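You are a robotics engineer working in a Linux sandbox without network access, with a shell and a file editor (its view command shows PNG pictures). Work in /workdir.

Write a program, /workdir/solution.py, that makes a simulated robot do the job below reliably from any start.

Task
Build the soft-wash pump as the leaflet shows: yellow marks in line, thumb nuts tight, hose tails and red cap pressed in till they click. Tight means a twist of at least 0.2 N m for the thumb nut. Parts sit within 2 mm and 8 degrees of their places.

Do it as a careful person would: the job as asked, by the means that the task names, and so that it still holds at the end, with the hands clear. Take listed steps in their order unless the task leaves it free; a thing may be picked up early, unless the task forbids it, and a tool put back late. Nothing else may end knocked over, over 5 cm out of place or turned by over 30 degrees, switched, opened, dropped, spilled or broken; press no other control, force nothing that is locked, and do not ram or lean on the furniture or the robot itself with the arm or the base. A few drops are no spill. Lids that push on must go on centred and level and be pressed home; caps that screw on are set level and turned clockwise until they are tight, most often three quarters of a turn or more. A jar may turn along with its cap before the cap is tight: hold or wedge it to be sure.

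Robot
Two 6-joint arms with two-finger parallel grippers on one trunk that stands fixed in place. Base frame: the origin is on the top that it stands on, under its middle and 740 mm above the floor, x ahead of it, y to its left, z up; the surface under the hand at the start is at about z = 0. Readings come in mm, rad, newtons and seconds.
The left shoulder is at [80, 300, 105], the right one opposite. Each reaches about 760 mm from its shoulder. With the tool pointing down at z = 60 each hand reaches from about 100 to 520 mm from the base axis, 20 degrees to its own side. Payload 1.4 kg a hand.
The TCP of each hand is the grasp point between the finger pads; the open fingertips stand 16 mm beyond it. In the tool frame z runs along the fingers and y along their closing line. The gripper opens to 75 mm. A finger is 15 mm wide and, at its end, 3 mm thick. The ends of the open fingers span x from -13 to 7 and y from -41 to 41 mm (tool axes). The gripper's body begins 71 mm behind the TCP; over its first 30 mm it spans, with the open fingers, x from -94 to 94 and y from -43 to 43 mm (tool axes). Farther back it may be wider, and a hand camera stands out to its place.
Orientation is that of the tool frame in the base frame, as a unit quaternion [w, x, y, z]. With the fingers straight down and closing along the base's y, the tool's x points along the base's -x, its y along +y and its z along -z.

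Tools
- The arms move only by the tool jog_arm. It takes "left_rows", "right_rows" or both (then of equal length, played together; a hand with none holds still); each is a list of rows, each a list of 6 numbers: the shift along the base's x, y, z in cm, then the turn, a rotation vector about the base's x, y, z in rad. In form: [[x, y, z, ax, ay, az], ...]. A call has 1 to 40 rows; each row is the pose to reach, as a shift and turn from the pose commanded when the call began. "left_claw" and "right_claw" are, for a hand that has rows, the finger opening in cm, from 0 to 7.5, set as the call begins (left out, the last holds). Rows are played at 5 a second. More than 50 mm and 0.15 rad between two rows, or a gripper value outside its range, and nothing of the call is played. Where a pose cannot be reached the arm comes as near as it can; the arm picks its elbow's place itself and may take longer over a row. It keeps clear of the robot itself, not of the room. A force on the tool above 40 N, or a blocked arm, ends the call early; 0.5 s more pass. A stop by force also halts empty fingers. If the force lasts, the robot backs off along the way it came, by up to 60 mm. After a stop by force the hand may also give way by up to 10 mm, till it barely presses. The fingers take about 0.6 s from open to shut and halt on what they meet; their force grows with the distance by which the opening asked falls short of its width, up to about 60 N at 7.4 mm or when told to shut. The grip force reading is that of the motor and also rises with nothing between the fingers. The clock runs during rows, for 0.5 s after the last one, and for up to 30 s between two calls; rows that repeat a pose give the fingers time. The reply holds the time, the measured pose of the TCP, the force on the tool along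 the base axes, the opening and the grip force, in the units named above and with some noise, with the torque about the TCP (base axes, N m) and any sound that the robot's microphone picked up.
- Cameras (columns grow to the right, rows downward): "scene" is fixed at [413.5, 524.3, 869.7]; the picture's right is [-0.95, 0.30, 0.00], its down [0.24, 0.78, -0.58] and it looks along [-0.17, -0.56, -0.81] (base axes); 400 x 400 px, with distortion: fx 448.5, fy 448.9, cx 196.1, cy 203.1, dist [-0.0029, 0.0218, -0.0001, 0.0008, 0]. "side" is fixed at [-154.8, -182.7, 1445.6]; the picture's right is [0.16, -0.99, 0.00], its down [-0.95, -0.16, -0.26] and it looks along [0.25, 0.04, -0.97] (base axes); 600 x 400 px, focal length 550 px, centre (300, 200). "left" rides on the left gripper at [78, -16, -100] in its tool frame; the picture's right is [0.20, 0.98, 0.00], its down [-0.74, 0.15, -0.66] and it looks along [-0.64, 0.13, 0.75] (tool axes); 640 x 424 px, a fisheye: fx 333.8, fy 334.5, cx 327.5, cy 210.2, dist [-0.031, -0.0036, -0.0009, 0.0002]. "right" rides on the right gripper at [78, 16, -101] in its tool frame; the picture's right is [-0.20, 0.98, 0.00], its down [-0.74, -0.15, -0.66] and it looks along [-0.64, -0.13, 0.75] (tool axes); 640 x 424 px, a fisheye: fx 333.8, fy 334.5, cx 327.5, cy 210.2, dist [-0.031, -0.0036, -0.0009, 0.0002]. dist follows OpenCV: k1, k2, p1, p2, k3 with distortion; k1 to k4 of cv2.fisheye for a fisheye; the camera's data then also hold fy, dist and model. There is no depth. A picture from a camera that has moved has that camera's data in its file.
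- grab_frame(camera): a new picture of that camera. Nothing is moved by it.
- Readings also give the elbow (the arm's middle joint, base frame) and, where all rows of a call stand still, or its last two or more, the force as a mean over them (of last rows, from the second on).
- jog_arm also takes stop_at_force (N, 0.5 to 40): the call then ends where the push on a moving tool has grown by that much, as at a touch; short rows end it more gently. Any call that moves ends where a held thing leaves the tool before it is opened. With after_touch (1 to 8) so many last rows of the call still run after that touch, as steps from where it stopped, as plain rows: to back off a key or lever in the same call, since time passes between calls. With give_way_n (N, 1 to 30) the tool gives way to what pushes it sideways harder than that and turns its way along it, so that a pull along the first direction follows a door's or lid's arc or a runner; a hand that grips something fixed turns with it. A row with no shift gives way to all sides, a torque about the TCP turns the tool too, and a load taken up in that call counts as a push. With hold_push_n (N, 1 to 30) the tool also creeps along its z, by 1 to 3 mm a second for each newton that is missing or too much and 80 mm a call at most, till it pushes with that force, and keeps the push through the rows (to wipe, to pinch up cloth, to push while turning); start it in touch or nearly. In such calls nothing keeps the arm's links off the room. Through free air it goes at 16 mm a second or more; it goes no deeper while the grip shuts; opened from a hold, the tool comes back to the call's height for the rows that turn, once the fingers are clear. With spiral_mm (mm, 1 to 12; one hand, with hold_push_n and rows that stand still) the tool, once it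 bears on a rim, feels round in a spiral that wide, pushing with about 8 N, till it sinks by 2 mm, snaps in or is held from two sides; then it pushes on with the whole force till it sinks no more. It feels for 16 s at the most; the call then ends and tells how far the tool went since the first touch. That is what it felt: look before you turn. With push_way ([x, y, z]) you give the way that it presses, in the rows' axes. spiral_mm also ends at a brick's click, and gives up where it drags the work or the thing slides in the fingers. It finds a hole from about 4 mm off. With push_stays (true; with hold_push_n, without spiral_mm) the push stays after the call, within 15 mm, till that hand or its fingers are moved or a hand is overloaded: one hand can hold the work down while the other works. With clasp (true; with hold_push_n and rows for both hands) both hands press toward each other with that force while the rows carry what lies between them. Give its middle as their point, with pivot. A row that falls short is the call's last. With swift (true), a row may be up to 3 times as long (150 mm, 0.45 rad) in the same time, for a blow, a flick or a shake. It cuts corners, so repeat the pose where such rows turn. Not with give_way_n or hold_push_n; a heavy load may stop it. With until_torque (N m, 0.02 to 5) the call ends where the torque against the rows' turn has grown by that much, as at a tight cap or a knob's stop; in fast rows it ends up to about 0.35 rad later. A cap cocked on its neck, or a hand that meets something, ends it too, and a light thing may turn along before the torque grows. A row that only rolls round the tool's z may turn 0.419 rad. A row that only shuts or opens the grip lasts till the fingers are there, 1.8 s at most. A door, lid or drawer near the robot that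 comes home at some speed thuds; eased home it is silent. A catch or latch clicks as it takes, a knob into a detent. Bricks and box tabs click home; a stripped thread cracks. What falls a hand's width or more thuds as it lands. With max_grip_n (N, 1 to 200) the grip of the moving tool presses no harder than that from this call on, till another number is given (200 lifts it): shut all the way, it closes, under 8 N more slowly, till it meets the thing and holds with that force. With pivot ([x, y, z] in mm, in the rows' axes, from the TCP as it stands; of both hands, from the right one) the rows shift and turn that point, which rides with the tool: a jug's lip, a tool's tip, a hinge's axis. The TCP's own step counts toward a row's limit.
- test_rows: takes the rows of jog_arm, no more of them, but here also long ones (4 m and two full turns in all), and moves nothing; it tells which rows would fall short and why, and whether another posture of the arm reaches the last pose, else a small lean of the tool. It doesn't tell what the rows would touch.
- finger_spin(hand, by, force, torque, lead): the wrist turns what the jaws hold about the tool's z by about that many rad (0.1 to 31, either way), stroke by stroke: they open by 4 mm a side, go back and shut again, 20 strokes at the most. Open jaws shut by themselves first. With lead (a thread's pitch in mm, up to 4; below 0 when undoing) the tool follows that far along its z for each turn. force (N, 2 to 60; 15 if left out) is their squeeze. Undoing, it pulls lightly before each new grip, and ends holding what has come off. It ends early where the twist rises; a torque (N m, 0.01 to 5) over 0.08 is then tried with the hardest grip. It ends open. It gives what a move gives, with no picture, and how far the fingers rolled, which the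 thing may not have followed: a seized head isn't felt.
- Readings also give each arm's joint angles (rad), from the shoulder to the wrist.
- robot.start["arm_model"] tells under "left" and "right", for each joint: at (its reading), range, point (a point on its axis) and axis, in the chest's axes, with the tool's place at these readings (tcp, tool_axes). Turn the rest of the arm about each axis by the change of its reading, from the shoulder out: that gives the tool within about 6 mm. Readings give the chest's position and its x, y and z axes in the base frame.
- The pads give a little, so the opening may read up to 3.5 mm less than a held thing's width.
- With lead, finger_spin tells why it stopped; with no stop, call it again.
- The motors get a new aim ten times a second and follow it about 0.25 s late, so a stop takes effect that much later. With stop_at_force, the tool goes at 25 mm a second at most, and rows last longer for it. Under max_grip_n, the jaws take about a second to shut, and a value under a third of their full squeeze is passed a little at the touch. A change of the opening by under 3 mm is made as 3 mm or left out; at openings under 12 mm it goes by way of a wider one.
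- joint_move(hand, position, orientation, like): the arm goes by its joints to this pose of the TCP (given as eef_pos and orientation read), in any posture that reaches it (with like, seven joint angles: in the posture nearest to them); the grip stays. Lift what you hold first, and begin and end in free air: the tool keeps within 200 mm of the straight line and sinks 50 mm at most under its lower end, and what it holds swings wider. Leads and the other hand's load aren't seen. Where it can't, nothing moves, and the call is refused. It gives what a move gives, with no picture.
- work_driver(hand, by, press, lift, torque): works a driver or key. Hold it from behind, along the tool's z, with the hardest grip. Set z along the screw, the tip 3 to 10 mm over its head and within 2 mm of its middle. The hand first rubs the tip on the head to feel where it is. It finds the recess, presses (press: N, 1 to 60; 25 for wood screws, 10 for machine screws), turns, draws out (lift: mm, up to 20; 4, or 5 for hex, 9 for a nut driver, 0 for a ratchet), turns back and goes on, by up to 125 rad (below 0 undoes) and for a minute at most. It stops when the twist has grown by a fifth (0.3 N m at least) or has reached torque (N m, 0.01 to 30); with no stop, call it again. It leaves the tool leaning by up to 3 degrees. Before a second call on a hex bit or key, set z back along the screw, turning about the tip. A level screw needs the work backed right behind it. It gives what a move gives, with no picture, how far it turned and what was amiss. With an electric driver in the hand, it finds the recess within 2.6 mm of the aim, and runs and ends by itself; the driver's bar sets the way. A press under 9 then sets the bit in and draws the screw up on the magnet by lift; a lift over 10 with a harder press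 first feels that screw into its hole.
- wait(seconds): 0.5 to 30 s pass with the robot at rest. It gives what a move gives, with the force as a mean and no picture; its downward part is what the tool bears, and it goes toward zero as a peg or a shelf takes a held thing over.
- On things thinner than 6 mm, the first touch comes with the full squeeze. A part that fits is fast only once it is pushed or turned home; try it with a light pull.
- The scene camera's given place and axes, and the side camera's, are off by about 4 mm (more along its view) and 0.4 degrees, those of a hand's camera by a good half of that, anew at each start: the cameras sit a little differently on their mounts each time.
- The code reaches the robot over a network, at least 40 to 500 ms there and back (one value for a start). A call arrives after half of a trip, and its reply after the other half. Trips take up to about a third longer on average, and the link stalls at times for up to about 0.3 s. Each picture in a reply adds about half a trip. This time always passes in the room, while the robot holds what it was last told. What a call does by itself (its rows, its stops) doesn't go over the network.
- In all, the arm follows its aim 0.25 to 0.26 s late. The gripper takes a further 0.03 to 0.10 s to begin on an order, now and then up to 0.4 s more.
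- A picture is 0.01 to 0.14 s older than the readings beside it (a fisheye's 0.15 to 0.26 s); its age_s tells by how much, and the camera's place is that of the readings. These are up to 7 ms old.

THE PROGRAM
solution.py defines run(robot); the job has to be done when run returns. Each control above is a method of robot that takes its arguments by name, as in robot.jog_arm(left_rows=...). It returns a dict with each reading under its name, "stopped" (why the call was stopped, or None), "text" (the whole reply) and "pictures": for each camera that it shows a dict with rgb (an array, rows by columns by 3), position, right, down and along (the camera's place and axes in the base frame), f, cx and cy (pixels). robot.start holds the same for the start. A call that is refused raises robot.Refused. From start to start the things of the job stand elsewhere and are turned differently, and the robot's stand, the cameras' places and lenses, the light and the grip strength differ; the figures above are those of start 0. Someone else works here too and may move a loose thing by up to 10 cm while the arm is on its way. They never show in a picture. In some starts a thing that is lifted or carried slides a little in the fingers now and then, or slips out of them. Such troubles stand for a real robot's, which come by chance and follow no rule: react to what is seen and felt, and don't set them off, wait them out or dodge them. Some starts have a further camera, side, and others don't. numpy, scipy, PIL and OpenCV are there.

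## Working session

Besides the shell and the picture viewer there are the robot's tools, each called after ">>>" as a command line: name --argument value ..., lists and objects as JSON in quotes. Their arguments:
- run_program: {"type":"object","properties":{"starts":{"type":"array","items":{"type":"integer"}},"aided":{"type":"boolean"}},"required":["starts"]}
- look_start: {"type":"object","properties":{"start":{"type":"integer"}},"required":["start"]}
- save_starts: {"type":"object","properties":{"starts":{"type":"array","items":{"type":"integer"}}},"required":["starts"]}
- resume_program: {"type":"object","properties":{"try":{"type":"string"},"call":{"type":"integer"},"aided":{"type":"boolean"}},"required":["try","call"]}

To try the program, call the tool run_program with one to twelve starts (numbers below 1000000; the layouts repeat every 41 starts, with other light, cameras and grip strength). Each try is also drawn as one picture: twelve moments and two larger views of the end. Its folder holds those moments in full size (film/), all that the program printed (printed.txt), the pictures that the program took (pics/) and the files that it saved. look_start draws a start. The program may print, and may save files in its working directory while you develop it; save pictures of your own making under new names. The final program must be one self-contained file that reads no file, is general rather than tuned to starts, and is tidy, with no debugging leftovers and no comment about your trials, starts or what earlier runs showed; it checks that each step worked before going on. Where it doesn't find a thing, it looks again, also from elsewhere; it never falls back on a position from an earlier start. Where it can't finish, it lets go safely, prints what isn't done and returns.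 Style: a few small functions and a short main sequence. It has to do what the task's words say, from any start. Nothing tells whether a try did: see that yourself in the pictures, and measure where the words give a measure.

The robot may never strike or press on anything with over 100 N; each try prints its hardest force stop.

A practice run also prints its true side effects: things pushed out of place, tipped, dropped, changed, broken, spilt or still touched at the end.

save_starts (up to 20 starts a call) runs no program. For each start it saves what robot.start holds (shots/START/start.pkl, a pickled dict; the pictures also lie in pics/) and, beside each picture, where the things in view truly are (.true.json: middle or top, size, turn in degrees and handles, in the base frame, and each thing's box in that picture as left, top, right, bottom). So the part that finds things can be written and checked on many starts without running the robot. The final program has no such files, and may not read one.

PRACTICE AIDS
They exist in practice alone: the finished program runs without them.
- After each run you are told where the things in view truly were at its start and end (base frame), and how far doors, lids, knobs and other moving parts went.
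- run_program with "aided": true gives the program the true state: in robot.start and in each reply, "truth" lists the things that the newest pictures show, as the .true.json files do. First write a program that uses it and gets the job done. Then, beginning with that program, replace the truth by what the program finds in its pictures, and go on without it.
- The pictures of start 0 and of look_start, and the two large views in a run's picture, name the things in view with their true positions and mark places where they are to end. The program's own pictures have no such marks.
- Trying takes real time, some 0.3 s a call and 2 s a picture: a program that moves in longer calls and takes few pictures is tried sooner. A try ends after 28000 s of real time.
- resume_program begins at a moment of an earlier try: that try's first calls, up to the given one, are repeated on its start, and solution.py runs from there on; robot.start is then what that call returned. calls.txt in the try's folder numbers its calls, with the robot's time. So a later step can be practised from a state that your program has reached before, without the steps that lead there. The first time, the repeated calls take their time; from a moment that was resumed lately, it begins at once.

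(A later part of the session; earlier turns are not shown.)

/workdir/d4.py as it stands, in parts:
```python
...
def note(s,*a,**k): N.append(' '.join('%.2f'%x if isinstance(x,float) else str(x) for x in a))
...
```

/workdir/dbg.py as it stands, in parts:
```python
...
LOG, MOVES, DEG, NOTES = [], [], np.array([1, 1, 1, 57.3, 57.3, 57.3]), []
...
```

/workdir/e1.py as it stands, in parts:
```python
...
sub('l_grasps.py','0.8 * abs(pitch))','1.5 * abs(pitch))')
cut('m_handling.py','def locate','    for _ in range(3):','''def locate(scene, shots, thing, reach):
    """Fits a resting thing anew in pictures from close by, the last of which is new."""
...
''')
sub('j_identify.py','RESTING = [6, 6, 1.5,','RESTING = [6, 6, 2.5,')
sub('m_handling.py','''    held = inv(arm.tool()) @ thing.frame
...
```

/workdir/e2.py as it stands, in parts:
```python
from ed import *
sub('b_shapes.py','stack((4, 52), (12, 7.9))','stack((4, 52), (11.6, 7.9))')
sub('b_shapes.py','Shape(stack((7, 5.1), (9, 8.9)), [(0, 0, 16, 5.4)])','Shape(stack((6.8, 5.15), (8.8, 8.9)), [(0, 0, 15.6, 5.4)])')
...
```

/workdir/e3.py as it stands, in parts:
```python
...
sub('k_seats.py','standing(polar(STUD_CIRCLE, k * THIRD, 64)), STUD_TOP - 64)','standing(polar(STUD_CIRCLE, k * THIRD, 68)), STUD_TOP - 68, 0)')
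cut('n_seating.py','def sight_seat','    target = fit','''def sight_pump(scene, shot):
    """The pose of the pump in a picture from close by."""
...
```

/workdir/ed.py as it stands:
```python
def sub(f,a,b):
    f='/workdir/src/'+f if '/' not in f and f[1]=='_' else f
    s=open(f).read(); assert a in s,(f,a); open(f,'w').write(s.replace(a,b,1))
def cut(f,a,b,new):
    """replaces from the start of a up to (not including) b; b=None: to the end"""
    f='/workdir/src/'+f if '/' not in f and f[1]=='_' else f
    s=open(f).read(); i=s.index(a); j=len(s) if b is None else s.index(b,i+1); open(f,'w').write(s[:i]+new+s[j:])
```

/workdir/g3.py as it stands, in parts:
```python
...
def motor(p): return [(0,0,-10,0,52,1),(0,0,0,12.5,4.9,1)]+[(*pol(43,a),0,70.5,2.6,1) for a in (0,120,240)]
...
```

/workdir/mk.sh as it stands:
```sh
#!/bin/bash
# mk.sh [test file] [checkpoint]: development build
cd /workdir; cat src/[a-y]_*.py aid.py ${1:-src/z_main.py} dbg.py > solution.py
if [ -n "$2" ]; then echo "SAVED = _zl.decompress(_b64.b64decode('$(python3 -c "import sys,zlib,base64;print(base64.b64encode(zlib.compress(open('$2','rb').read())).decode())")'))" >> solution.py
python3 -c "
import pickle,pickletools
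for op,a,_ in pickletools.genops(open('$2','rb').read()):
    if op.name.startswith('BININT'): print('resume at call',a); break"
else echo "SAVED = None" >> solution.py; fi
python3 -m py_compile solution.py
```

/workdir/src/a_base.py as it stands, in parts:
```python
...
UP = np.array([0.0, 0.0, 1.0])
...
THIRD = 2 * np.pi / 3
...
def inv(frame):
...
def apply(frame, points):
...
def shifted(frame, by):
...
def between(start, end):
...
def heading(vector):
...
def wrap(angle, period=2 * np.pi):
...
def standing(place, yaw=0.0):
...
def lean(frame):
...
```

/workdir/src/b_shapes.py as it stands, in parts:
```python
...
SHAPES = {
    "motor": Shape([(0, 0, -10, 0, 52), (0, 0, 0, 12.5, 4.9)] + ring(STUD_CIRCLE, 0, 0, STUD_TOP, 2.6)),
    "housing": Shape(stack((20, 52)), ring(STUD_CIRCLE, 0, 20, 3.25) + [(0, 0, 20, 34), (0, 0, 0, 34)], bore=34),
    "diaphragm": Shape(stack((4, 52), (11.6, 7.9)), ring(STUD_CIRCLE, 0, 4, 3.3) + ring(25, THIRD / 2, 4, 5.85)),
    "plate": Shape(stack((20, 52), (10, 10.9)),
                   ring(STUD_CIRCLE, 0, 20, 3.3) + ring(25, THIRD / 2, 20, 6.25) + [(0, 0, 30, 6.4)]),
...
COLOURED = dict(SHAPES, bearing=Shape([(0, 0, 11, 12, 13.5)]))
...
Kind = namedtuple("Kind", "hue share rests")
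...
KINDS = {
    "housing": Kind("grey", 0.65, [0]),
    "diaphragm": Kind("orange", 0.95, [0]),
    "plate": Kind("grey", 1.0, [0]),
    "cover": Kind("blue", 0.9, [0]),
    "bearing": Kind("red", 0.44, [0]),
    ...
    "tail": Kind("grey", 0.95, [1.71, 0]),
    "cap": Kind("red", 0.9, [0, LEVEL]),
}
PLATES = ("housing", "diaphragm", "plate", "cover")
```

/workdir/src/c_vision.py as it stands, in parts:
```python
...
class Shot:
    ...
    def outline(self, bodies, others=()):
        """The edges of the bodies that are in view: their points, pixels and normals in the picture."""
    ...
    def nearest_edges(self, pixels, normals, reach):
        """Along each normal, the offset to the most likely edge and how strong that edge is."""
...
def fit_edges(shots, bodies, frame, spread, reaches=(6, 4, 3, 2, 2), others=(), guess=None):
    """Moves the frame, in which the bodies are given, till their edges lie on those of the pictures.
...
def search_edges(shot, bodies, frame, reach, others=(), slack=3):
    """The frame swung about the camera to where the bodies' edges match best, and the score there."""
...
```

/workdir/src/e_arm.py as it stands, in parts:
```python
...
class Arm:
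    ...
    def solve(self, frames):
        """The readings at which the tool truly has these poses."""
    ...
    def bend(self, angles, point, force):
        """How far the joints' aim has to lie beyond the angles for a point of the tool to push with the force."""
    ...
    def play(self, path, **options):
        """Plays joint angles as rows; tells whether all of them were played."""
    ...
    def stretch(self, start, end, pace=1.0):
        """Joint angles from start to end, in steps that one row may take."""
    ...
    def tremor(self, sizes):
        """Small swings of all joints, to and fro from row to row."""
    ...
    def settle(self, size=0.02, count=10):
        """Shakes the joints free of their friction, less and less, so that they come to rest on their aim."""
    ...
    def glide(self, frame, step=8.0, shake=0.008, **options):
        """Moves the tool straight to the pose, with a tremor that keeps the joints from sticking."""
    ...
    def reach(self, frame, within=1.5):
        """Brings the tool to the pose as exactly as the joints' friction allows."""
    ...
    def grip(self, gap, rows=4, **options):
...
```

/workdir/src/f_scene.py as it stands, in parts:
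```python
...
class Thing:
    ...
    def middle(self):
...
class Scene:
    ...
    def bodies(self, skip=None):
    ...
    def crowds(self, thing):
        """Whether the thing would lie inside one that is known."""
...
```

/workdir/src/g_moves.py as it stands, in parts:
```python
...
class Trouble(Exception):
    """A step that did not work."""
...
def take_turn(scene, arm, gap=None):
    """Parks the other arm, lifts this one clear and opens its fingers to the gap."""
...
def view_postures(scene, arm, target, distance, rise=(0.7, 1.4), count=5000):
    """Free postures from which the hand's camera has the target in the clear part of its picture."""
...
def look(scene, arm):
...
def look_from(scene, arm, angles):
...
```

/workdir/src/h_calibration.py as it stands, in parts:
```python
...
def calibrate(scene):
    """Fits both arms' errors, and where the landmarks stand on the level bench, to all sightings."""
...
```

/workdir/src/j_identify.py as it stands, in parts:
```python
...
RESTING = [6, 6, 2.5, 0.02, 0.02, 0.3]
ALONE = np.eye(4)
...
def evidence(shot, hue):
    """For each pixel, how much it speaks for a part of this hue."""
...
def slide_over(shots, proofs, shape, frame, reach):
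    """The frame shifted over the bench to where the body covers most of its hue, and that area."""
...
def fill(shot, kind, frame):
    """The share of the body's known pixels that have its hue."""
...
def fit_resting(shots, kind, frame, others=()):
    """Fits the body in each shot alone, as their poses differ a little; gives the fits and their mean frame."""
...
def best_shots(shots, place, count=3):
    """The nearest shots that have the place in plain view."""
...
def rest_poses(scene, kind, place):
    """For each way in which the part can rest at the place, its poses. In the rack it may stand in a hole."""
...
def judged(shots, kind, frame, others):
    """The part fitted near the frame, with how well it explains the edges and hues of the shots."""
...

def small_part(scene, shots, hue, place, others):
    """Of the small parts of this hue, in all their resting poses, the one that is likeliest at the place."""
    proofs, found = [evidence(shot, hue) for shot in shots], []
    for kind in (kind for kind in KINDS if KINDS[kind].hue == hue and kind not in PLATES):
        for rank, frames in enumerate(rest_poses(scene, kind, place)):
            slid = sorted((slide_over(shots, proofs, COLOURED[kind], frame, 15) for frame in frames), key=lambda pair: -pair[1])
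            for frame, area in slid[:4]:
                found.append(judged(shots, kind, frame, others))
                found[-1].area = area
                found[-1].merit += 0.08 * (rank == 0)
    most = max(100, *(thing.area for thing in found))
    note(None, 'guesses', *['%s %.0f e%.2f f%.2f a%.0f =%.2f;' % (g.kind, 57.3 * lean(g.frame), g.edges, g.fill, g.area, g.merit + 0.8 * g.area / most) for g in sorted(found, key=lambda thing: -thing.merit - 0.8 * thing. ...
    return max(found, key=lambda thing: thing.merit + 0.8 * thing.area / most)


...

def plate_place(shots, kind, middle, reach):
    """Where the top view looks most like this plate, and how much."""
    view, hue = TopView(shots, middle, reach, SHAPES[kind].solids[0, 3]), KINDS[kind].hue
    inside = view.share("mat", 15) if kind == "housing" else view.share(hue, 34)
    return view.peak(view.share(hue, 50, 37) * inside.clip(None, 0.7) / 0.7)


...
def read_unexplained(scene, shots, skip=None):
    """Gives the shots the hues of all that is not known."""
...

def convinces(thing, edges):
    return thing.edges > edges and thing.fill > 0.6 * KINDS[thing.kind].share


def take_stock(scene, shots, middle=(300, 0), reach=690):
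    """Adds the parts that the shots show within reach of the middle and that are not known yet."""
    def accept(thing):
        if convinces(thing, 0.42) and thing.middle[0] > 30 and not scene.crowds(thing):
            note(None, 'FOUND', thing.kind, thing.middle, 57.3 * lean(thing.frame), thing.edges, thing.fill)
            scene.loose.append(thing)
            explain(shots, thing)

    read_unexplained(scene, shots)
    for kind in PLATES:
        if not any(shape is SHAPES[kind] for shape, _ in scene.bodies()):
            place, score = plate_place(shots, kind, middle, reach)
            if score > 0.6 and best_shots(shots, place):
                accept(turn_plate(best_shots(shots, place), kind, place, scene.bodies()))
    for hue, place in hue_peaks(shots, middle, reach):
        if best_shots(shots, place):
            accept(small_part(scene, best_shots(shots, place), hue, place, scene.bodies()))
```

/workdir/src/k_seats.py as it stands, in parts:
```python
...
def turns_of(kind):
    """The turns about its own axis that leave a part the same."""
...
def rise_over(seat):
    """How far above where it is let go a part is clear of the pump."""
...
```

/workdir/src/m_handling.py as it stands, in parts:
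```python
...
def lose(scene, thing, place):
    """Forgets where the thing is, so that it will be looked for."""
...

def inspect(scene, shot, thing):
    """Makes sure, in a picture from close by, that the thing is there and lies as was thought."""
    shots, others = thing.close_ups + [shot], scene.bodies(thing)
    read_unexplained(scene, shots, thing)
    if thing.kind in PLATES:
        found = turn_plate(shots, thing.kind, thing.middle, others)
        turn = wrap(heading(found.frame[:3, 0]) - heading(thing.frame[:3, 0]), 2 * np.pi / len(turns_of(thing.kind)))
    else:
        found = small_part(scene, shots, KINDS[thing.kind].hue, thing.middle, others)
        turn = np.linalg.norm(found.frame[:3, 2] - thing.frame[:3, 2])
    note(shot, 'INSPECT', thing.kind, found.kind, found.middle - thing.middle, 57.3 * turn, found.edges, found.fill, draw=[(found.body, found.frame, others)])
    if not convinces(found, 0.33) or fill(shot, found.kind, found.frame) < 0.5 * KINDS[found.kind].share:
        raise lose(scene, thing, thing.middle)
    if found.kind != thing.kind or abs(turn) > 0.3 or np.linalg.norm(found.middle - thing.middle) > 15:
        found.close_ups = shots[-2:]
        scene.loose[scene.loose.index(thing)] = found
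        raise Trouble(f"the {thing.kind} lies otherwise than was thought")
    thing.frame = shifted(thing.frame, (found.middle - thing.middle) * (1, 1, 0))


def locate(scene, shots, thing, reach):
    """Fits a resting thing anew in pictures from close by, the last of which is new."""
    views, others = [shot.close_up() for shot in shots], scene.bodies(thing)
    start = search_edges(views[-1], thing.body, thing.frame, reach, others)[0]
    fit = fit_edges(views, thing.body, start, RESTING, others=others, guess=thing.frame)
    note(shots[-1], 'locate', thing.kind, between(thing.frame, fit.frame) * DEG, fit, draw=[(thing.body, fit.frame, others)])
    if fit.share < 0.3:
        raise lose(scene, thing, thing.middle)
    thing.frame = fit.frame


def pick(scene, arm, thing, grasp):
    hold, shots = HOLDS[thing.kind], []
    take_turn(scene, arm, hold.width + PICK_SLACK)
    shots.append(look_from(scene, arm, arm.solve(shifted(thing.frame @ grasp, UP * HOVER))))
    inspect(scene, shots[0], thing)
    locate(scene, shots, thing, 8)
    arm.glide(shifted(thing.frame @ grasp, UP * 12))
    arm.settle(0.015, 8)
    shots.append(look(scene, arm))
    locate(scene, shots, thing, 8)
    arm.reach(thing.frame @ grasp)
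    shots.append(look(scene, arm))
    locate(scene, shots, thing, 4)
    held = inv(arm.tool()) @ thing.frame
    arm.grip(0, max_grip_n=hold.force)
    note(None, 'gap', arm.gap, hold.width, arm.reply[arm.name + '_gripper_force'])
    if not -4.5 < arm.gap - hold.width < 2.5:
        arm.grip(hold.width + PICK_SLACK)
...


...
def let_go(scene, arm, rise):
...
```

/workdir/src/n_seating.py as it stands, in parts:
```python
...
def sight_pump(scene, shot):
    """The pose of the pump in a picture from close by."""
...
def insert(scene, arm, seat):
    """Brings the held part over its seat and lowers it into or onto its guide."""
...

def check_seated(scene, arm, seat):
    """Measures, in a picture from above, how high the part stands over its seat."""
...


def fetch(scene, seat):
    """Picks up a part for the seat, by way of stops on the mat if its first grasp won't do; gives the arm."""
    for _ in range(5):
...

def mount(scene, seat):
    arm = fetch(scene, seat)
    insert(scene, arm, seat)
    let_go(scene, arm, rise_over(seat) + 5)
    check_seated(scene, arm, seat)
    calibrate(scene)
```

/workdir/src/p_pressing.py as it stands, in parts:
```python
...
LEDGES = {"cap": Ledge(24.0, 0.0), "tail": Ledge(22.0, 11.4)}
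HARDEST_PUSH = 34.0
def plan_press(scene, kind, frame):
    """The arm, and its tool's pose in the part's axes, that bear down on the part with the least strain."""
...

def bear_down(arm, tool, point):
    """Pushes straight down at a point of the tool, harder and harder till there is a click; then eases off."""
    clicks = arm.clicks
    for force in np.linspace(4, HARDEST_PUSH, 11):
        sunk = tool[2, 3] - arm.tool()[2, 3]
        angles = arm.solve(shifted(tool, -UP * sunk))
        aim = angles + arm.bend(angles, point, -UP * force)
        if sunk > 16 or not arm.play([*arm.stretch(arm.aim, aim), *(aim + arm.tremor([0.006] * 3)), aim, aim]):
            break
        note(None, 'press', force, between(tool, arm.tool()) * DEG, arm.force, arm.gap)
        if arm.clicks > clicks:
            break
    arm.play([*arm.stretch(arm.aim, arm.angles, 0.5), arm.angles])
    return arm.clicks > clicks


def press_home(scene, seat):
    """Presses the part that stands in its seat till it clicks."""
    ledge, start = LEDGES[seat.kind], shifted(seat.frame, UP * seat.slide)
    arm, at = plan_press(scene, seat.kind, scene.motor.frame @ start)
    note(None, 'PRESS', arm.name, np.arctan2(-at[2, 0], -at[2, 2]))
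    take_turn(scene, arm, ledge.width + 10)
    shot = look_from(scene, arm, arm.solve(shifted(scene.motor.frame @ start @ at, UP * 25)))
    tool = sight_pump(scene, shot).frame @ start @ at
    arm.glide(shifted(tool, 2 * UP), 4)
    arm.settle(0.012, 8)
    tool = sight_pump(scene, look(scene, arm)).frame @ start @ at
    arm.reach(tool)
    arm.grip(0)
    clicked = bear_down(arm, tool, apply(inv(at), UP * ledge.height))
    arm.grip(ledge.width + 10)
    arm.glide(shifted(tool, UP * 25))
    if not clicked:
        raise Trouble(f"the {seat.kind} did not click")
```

View /workdir/v/a.png

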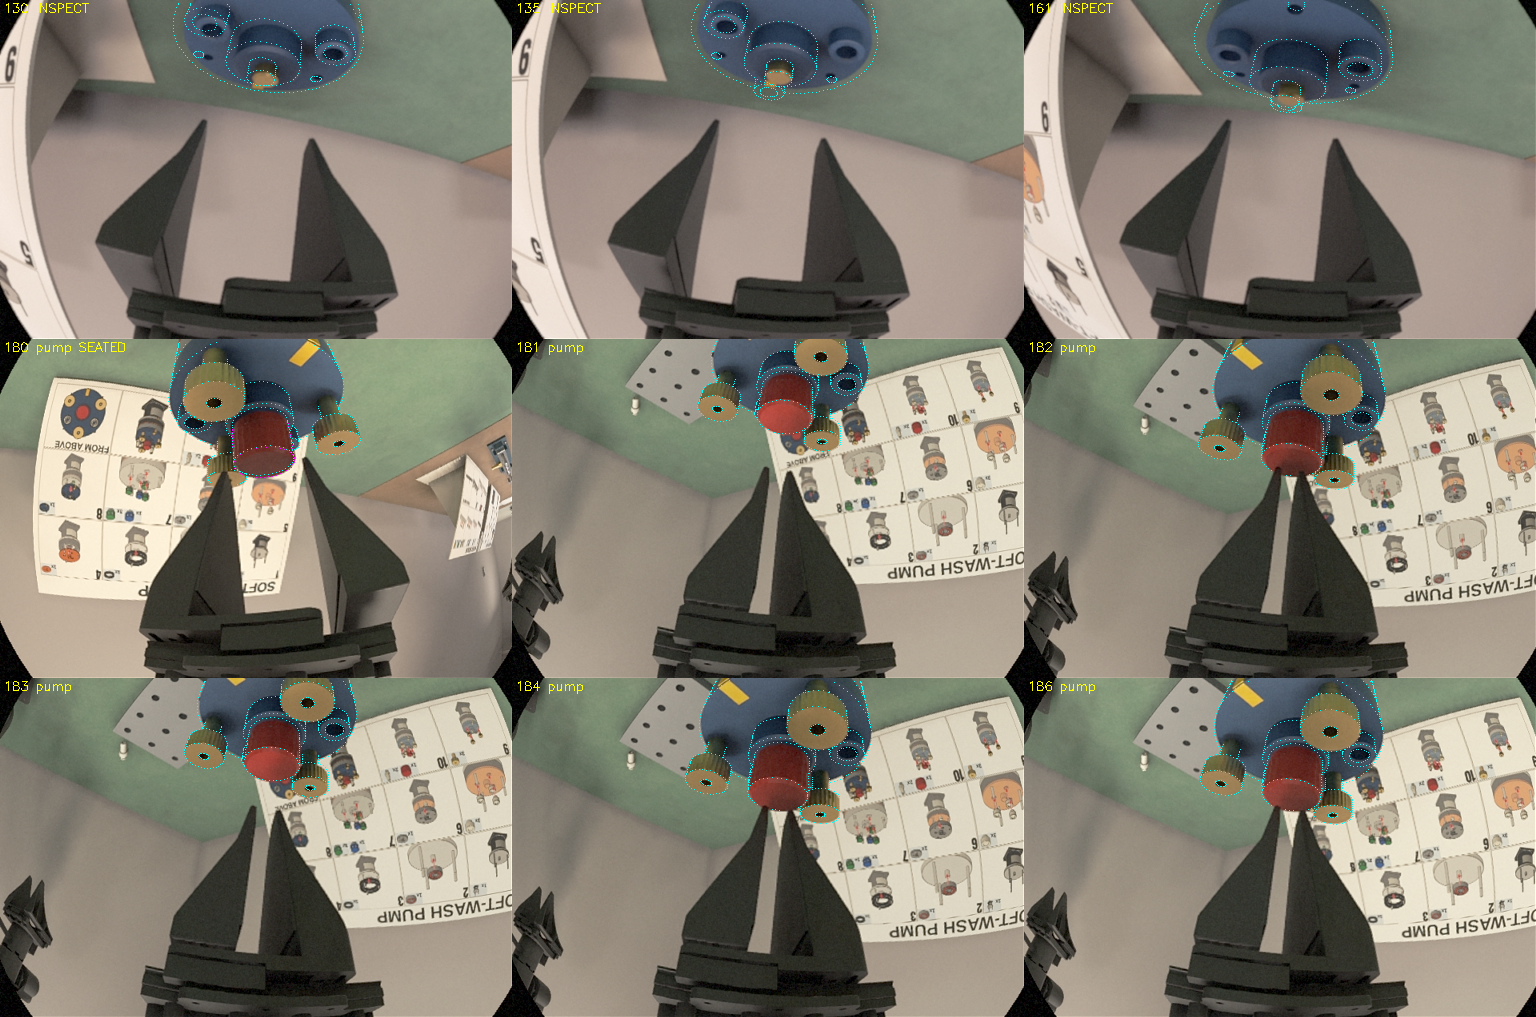

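```bash
cd /workdir && python3 - <<'E'
from ed import *
cut('j_identify.py','def small_part','def plate_place','''def small_part(scene, shots, hue, place, others, expected=None):
    """Of the small parts of this hue, in all their resting poses, the one that is likeliest at the place."""
    proofs, guesses = [evidence(shot, hue) for shot in shots], []
    for kind in (kind for kind in KINDS if KINDS[kind].hue == hue and kind not in PLATES):
        for rank, frames in enumerate(rest_poses(scene, kind, place)):
            slid = sorted((slide_over(shots, proofs, COLOURED[kind], frame, 15) for frame in frames), key=lambda pair: -pair[1])
            guesses += [(judged(shots, kind, frame, others), area, 0.08 * (rank == 0)) for frame, area in slid[:4]]
    if expected is not None:
        thing = judged(shots, expected.kind, expected.frame, others)
        usual = abs(lean(thing.frame) - KINDS[thing.kind].rests[0]) < 0.1
        guesses.append((thing, slide_over(shots, proofs, COLOURED[thing.kind], thing.frame, 3)[1], 0.08 * usual + 0.02))
    most = max(100, *(area for _, area, _ in guesses))
    note(None, 'guesses', *['%s %.0f e%.2f f%.2f a%.0f =%.2f;' % (g.kind, 57.3 * lean(g.frame), g.edges, g.fill, a, g.merit + b + 0.8 * a / most) for g, a, b in sorted(guesses, key=lambda g: -g[0].merit - g[2] - 0.8 * g[1] / most)[:3]])
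    return max(guesses, key=lambda guess: guess[0].merit + 0.8 * guess[1] / most + guess[2])[0]


def turn_plate(shots, kind, frame, others):
    """The plate near the frame, turned so that its holes and bosses lie on those of the shots."""
    yaws = np.arange(0, 2 * np.pi if kind == "cover" else THIRD, np.pi / 45)
    scores = np.zeros(len(yaws))
    for shot, fit in zip(shots, fit_resting(shots, kind, frame, others)[0]):
        for k, yaw in enumerate(yaws):
            _, pixels, normals = shot.outline([(SHAPES[kind], fit.frame @ standing((0, 0, 0), yaw))], others)
            if len(pixels):
                offsets, strengths = shot.nearest_edges(pixels, normals, 2)
                scores[k] += np.mean(strengths / (strengths + 4) * np.exp(-offsets ** 2 / 2))
    return judged(shots, kind, frame @ standing((0, 0, 0), yaws[scores.argmax()]), others)


''')
sub('j_identify.py','''            if score > 0.6 and best_shots(shots, place):
                accept(turn_plate(best_shots(shots, place), kind, place, scene.bodies()))
''','''            near = best_shots(shots, place)
            if score > 0.6 and near:
                proofs = [evidence(shot, KINDS[kind].hue) for shot in near]
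                frame = slide_over(near, proofs, SHAPES[kind], standing(place * (1, 1, 0)), 15)[0]
                accept(turn_plate(near, kind, frame, scene.bodies()))
''')
cut('m_handling.py','def inspect','def locate','''def inspect(scene, shot, thing):
    """Makes sure, in a picture from close by, that the thing is there and lies as was thought."""
    shots, others = thing.close_ups + [shot], scene.bodies(thing)
    read_unexplained(scene, shots, thing)
    start = search_edges(shot, thing.body, thing.frame, 25, others)[0]
    near = fit_edges([shot], thing.body, start, RESTING, others=others, guess=thing.frame).frame
    near = shifted(thing.frame, near[:3, 3] - thing.frame[:3, 3])
    if thing.kind in PLATES:
        found = turn_plate(shots, thing.kind, near, others)
        turn = wrap(heading(found.frame[:3, 0]) - heading(thing.frame[:3, 0]), 2 * np.pi / len(turns_of(thing.kind)))
    else:
        found = small_part(scene, shots, KINDS[thing.kind].hue, thing.middle, others, Thing(thing.kind, near))
        turn = np.linalg.norm(found.frame[:3, 2] - thing.frame[:3, 2])
    note(shot, 'INSPECT', thing.kind, found.kind, found.middle - thing.middle, 57.3 * turn, found.edges, found.fill, draw=[(found.body, found.frame, others)])
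    if not convinces(found, 0.33) or fill(shot, found.kind, found.frame) < 0.5 * KINDS[found.kind].share:
        raise lose(scene, thing, thing.middle)
    if found.kind != thing.kind or abs(turn) > 0.3 or np.linalg.norm(found.middle - thing.middle) > 18:
        found.close_ups = shots[-2:]
        scene.loose[scene.loose.index(thing)] = found
        raise Trouble(f"the {thing.kind} lies otherwise than was thought")
    thing.frame = shifted(thing.frame, found.middle - thing.middle)


''')
sub('m_handling.py','''    inspect(scene, shots[0], thing)
''','''    inspect(scene, shots[0], thing)
''')
cut('n_seating.py','def check_seated','def fetch','''def height_in_shot(scene, shot, seat):
    """How high the part last built stands over its seat, or None if the shot does not show it there."""
    pump, body = sight_pump(scene, shot).frame, [(SHAPES[seat.kind], ALONE)]
    others = [(shape, pump @ at) for shape, at in scene.built[:-1]]
    fits = [fit_edges([shot], body, shifted(pump @ seat.frame, UP * height), [0.4, 0.4, 3, 0.02, 0.02, 0.02], (3, 2, 2), others)
            for height in (0, 3, 6, 10)]
    fit = max(fits, key=lambda fit: fit.share * (fit.count > 25))
    note(shot, 'SEATED', seat.kind, *['%.1f/%.2f' % ((inv(pump @ seat.frame) @ fit.frame)[2, 3], fit.share) for fit in fits], fit.count, draw=[(body, fit.frame, others)])
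    return (inv(pump @ seat.frame) @ fit.frame)[2, 3] if fit.share > 0.55 and fit.count > 25 else None


def height_over_seat(scene, arm, seat):
    """The same, from where the hand is and then from elsewhere."""
    height = height_in_shot(scene, look(scene, arm), seat)
    for _ in range(3):
        if height is None:
            postures = view_postures(scene, arm, apply(scene.motor.frame @ seat.frame, UP * 10), (150, 220), (0.6, 1.1))
            if len(postures):
                height = height_in_shot(scene, look_from(scene, arm, postures[0]), seat)
    return height


''')
cut('n_seating.py','def mount',None,'''def mount(scene, seat):
    arm = fetch(scene, seat)
    for each in scene.arms:
        each.clicks = 0
    insert(scene, arm, seat)
    let_go(scene, arm, rise_over(seat) + 5)
    scene.built.append((SHAPES[seat.kind], seat.frame))
    height = height_over_seat(scene, arm, seat)
    if height is None or height > 2 + (seat.slide if seat.kind in ("nut", "cap", "tail") else 0):
        note(None, 'NOT SEATED', height)
        print("not seated", seat.kind, height)
    calibrate(scene)
''')
cut('p_pressing.py','def bear_down',None,'''def bear_down(arm, tool, point):
    """Pushes straight down at a point of the tool, harder and harder till there is a click; then eases off."""
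    for force in np.linspace(4, HARDEST_PUSH, 11):
        sunk = tool[2, 3] - arm.tool()[2, 3]
        angles = arm.solve(shifted(tool, -UP * sunk))
        aim = angles + arm.bend(angles, point, -UP * force)
        if arm.clicks or sunk > 12 or not arm.play([*arm.stretch(arm.aim, aim), *(aim + arm.tremor([0.006] * 3)), aim, aim]):
            break
        note(None, 'press', force, between(tool, arm.tool()) * DEG, arm.force, arm.gap)
    arm.play([*arm.stretch(arm.aim, arm.angles, 0.5), arm.angles])


def press_home(scene, seat):
    """Presses the part that stands in its seat till it clicks."""
    if any(arm.clicks for arm in scene.arms):
        return
    ledge, start = LEDGES[seat.kind], shifted(seat.frame, UP * seat.slide)
    arm, at = plan_press(scene, seat.kind, scene.motor.frame @ start)
    note(None, 'PRESS', arm.name, np.arctan2(-at[2, 0], -at[2, 2]))
    take_turn(scene, arm, ledge.width + 10)
    shot = look_from(scene, arm, arm.solve(shifted(scene.motor.frame @ start @ at, UP * 25)))
    tool = sight_pump(scene, shot).frame @ start @ at
    arm.glide(shifted(tool, 4 * UP), 4)
    arm.settle(0.012, 8)
    tool = sight_pump(scene, look(scene, arm)).frame @ start @ at
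    arm.reach(tool)
    arm.grip(0)
    bear_down(arm, tool, apply(inv(at), UP * ledge.height))
    arm.grip(ledge.width + 10)
    arm.glide(shifted(tool, UP * 25))
    height = height_over_seat(scene, arm, seat)
    if not arm.clicks:
        raise Trouble(f"the {seat.kind} did not click")
''')
E
python3 d4.py 020_start1 020_start4 030_start4 033_start127 033_start125 2>&1 | cut -c1-150 | grep -v " ok .*\(piston\|inlet\|outlet\)"
```

```text
020 34 ok 0.3s bearing bearing [-4.03  2.89 -0.23] 0.00 0.71 0.37 |  bearing 0 e0.73 f0.38 a169 =1.60
020 42 ok 0.3s housing housing [-4.03  3.    0.01] 0.01 0.96 0.63 | 
020 50 ok 0.3s diaphragm diaphragm [-4.01  3.01  1.98] -0.01 0.91 0.97 | 
020 82 ok 0.3s plate plate [-4.01  3.    0.01] -0.02 0.86 1.00 | 
020 124 ok 0.4s cover cover [-4.02  3.01  0.01] 0.00 0.83 0.94 | 
020 128 ok 0.4s cover cover [-3.99  3.    0.02] -0.01 0.76 0.92 | 
020 138 ok 0.2s nut nut [-3.94  3.31  0.9 ] 0.01 0.88 0.95 |  nut 90 e0.89 f0.96 a626 =1.76
020 142 ok 0.2s nut nut [-3.74  2.6   1.92] 0.29 0.73 0.77 |  nut 71 e0.58 f0.71 a416 =1.28
020 32 ok 0.2s bearing bearing [-2.91  1.93 -0.7 ] 0.00 0.79 0.50 |  bearing 0 e0.76 f0.50 a181 =1.62
020 40 ok 0.3s housing housing [-3.98  2.99  0.01] 0.02 0.95 0.71 | 
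020 48 ok 0.3s diaphragm diaphragm [-3.96  3.04  1.93] 0.03 0.89 0.97 | 
020 81 ok 0.3s plate plate [-3.99  3.   -0.01] -0.02 0.90 1.00 | 
020 123 ok 0.4s cover cover [-3.94  3.   -0.05] 0.01 0.70 0.95 | 
020 127 ok 0.4s cover cover [-4.01  3.01 -0.  ] -0.00 0.72 0.60 | 
020 135 ok 0.3s nut nut [-3.66  3.09 -0.6 ] 0.07 0.77 0.86 |  nut 90 e0.78 f0.85 a576 =1.61
030 0 ok 0.5s tail tail [-6.39  0.78  0.8 ] 0.33 0.59 0.94 |  tail 98 e0.49 f0.94 a438 =1.37
030 10 the tail lies otherwise than was thought 0.5s tail tail [-10.1    8.68   1.85] 113.47 0.66 1.00 |  tail 98 e0.49 f0.86 a409 =1.38
033 33 ok 0.2s bearing bearing [-3.85  2.87 -0.67] 0.00 0.57 0.40 |  bearing 0 e0.58 f0.40 a188 =1.46
033 34 ok 0.2s bearing bearing [-0.41 -1.26 -2.12] 1.94 0.65 0.44 |  bearing 2 e0.64 f0.45 a130 =1.52
033 43 ok 0.3s housing housing [-4.    3.    0.76] -0.00 0.93 0.70 | 
033 44 ok 0.3s housing housing [-4.24  3.44 -0.09] -0.17 0.95 0.74 | 
033 51 the diaphragm is not where it was 0.3s diaphragm diaphragm [-4.38 19.54  0.67] 0.97 0.21 0.33 | 
033 55 ok 0.3s diaphragm diaphragm [-3.99  3.02 -3.82] 0.00 0.89 0.97 | 
033 56 ok 0.3s diaphragm diaphragm [-3.95  3.23 -0.14] 0.06 0.90 0.97 | 
033 87 ok 0.3s plate plate [-4.02  3.01  0.67] -0.01 0.87 1.00 | 
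033 88 ok 0.3s plate plate [-3.87  3.   -0.  ] 0.01 0.87 1.00 | 
033 130 ok 0.4s cover cover [ 5.7   6.26 -7.21] 2.51 0.74 0.94 | 
033 135 the cover lies otherwise than was thought 0.3s cover cover [ 2.9   3.96 -7.56] -119.02 0.75 0.94 | 
033 140 the cover lies otherwise than was thought 0.4s cover cover [ 1.81  3.98 -7.63] -119.67 0.75 0.94 | 
033 145 the cover lies otherwise than was thought 0.4s cover cover [ 2.2   3.6  -7.59] -114.93 0.73 0.94 | 
033 150 the cover lies otherwise than was thought 0.4s cover cover [ 1.19  3.83 -7.32] -119.20 0.75 0.94 | 
033 155 ok 0.4s cover cover [ 4.32  2.55 -7.18] -2.22 0.75 0.94 | 
033 160 the cover lies otherwise than was thought 0.4s cover cover [-2.18  4.33 -7.5 ] 121.74 0.75 0.94 | 
033 161 ok 0.4s cover cover [ 5.5   4.79 -6.95] 4.02 0.69 0.94 | 
033 165 the cover lies otherwise than was thought 0.4s cover cover [-2.95  1.98 -7.13] -122.19 0.73 0.94 | 
033 166 ok 0.4s cover cover [ 4.59  2.83 -7.06] -2.68 0.72 0.95 | 
033 34 ok 0.2s bearing bearing [-1.91  2.94 -2.73] 0.00 0.70 0.32 |  bearing 0 e0.73 f0.32 a129 =1.56
033 35 ok 0.2s bearing bearing [ 0.88  2.97 -0.  ] 2.46 0.65 0.32 |  bearing 2 e0.60 f0.33 a81 =1.34
033 44 ok 0.3s housing housing [-4.    3.01  2.73] -0.01 0.94 0.75 | 
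033 45 ok 0.3s housing housing [-4.11  2.68 -0.01] -0.05 0.91 0.73 | 
033 55 ok 0.3s diaphragm diaphragm [-4.02  2.98  3.23] -0.00 0.92 0.97 | 
033 56 ok 0.3s diaphragm diaphragm [-4.22  1.87  0.93] -0.39 0.92 0.97 | 
033 88 ok 0.3s plate plate [-3.99  3.   -0.63] -0.00 0.88 1.00 | 
033 89 ok 0.3s plate plate [-4.46  3.28  0.18] 0.21 0.89 0.99 | 
033 130 ok 0.5s cover cover [-3.97  3.01 -3.28] -0.01 0.80 0.93 | 
033 131 ok 0.5s cover cover [-3.94  3.1   0.05] -0.24 0.66 0.90 | 
033 138 ok 0.3s nut nut [-3.85  2.86 -2.02] 0.06 0.80 0.96 |  nut 90 e0.79 f0.96 a632 =1.64
033 139 ok 0.3s nut nut [-3.71  2.77 -0.63] 0.46 0.77 0.97 |  nut 90 e0.77 f0.97 a644 =1.64
033 149 ok 0.3s nut nut [-3.93  3.08  0.65] 0.03 0.91 0.97 |  nut 90 e0.89 f0.97 a652 =1.69
033 150 ok 0.3s nut nut [-5.63  0.56 -1.22] 0.22 0.80 0.97 |  nut 90 e0.80 f0.97 a636 =1.60
033 161 ok 0.3s nut nut [-4.05  3.06  2.12] 0.15 0.81 0.77 |  nut 90 e0.83 f0.77 a474 =1.68
033 162 ok 0.3s nut nut [-3.93  3.07  0.52] 0.25 0.79 0.74 |  nut 90 e0.79 f0.75 a468 =1.66
033 172 ok 0.2s cap cap [-4.02  3.    0.  ] 0.00 0.73 0.66 |  cap 0 e0.70 f0.66 a778 =1.50
033 173 the cap is not where it was 0.2s cap cap [-2.35  1.28 -0.9 ] 0.06 0.79 0.49 |  cap 0 e0.62 f0.49 a606 =1.22
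```

```bash
cd /workdir && python3 - <<'E'
from ed import *
cut('j_identify.py','def convinces','def take_stock','')
sub('j_identify.py','if convinces(thing, 0.42) and thing.middle[0] > 30 and not scene.crowds(thing):','plain = thing.edges > 0.42 and thing.fill > 0.6 * KINDS[thing.kind].share\n        if plain and thing.middle[0] > 30 and not scene.crowds(thing):')
sub('m_handling.py','if not convinces(found, 0.33) or fill(shot, found.kind, found.frame) < 0.5 * KINDS[found.kind].share:','if found.edges < 0.35 or fill(shot, found.kind, found.frame) < 0.45 * KINDS[found.kind].share:')
sub('b_shapes.py','"cap": Kind("red", 0.9,','"cap": Kind("red", 0.82,')
E
./mk.sh
```

```text
(no output)
```

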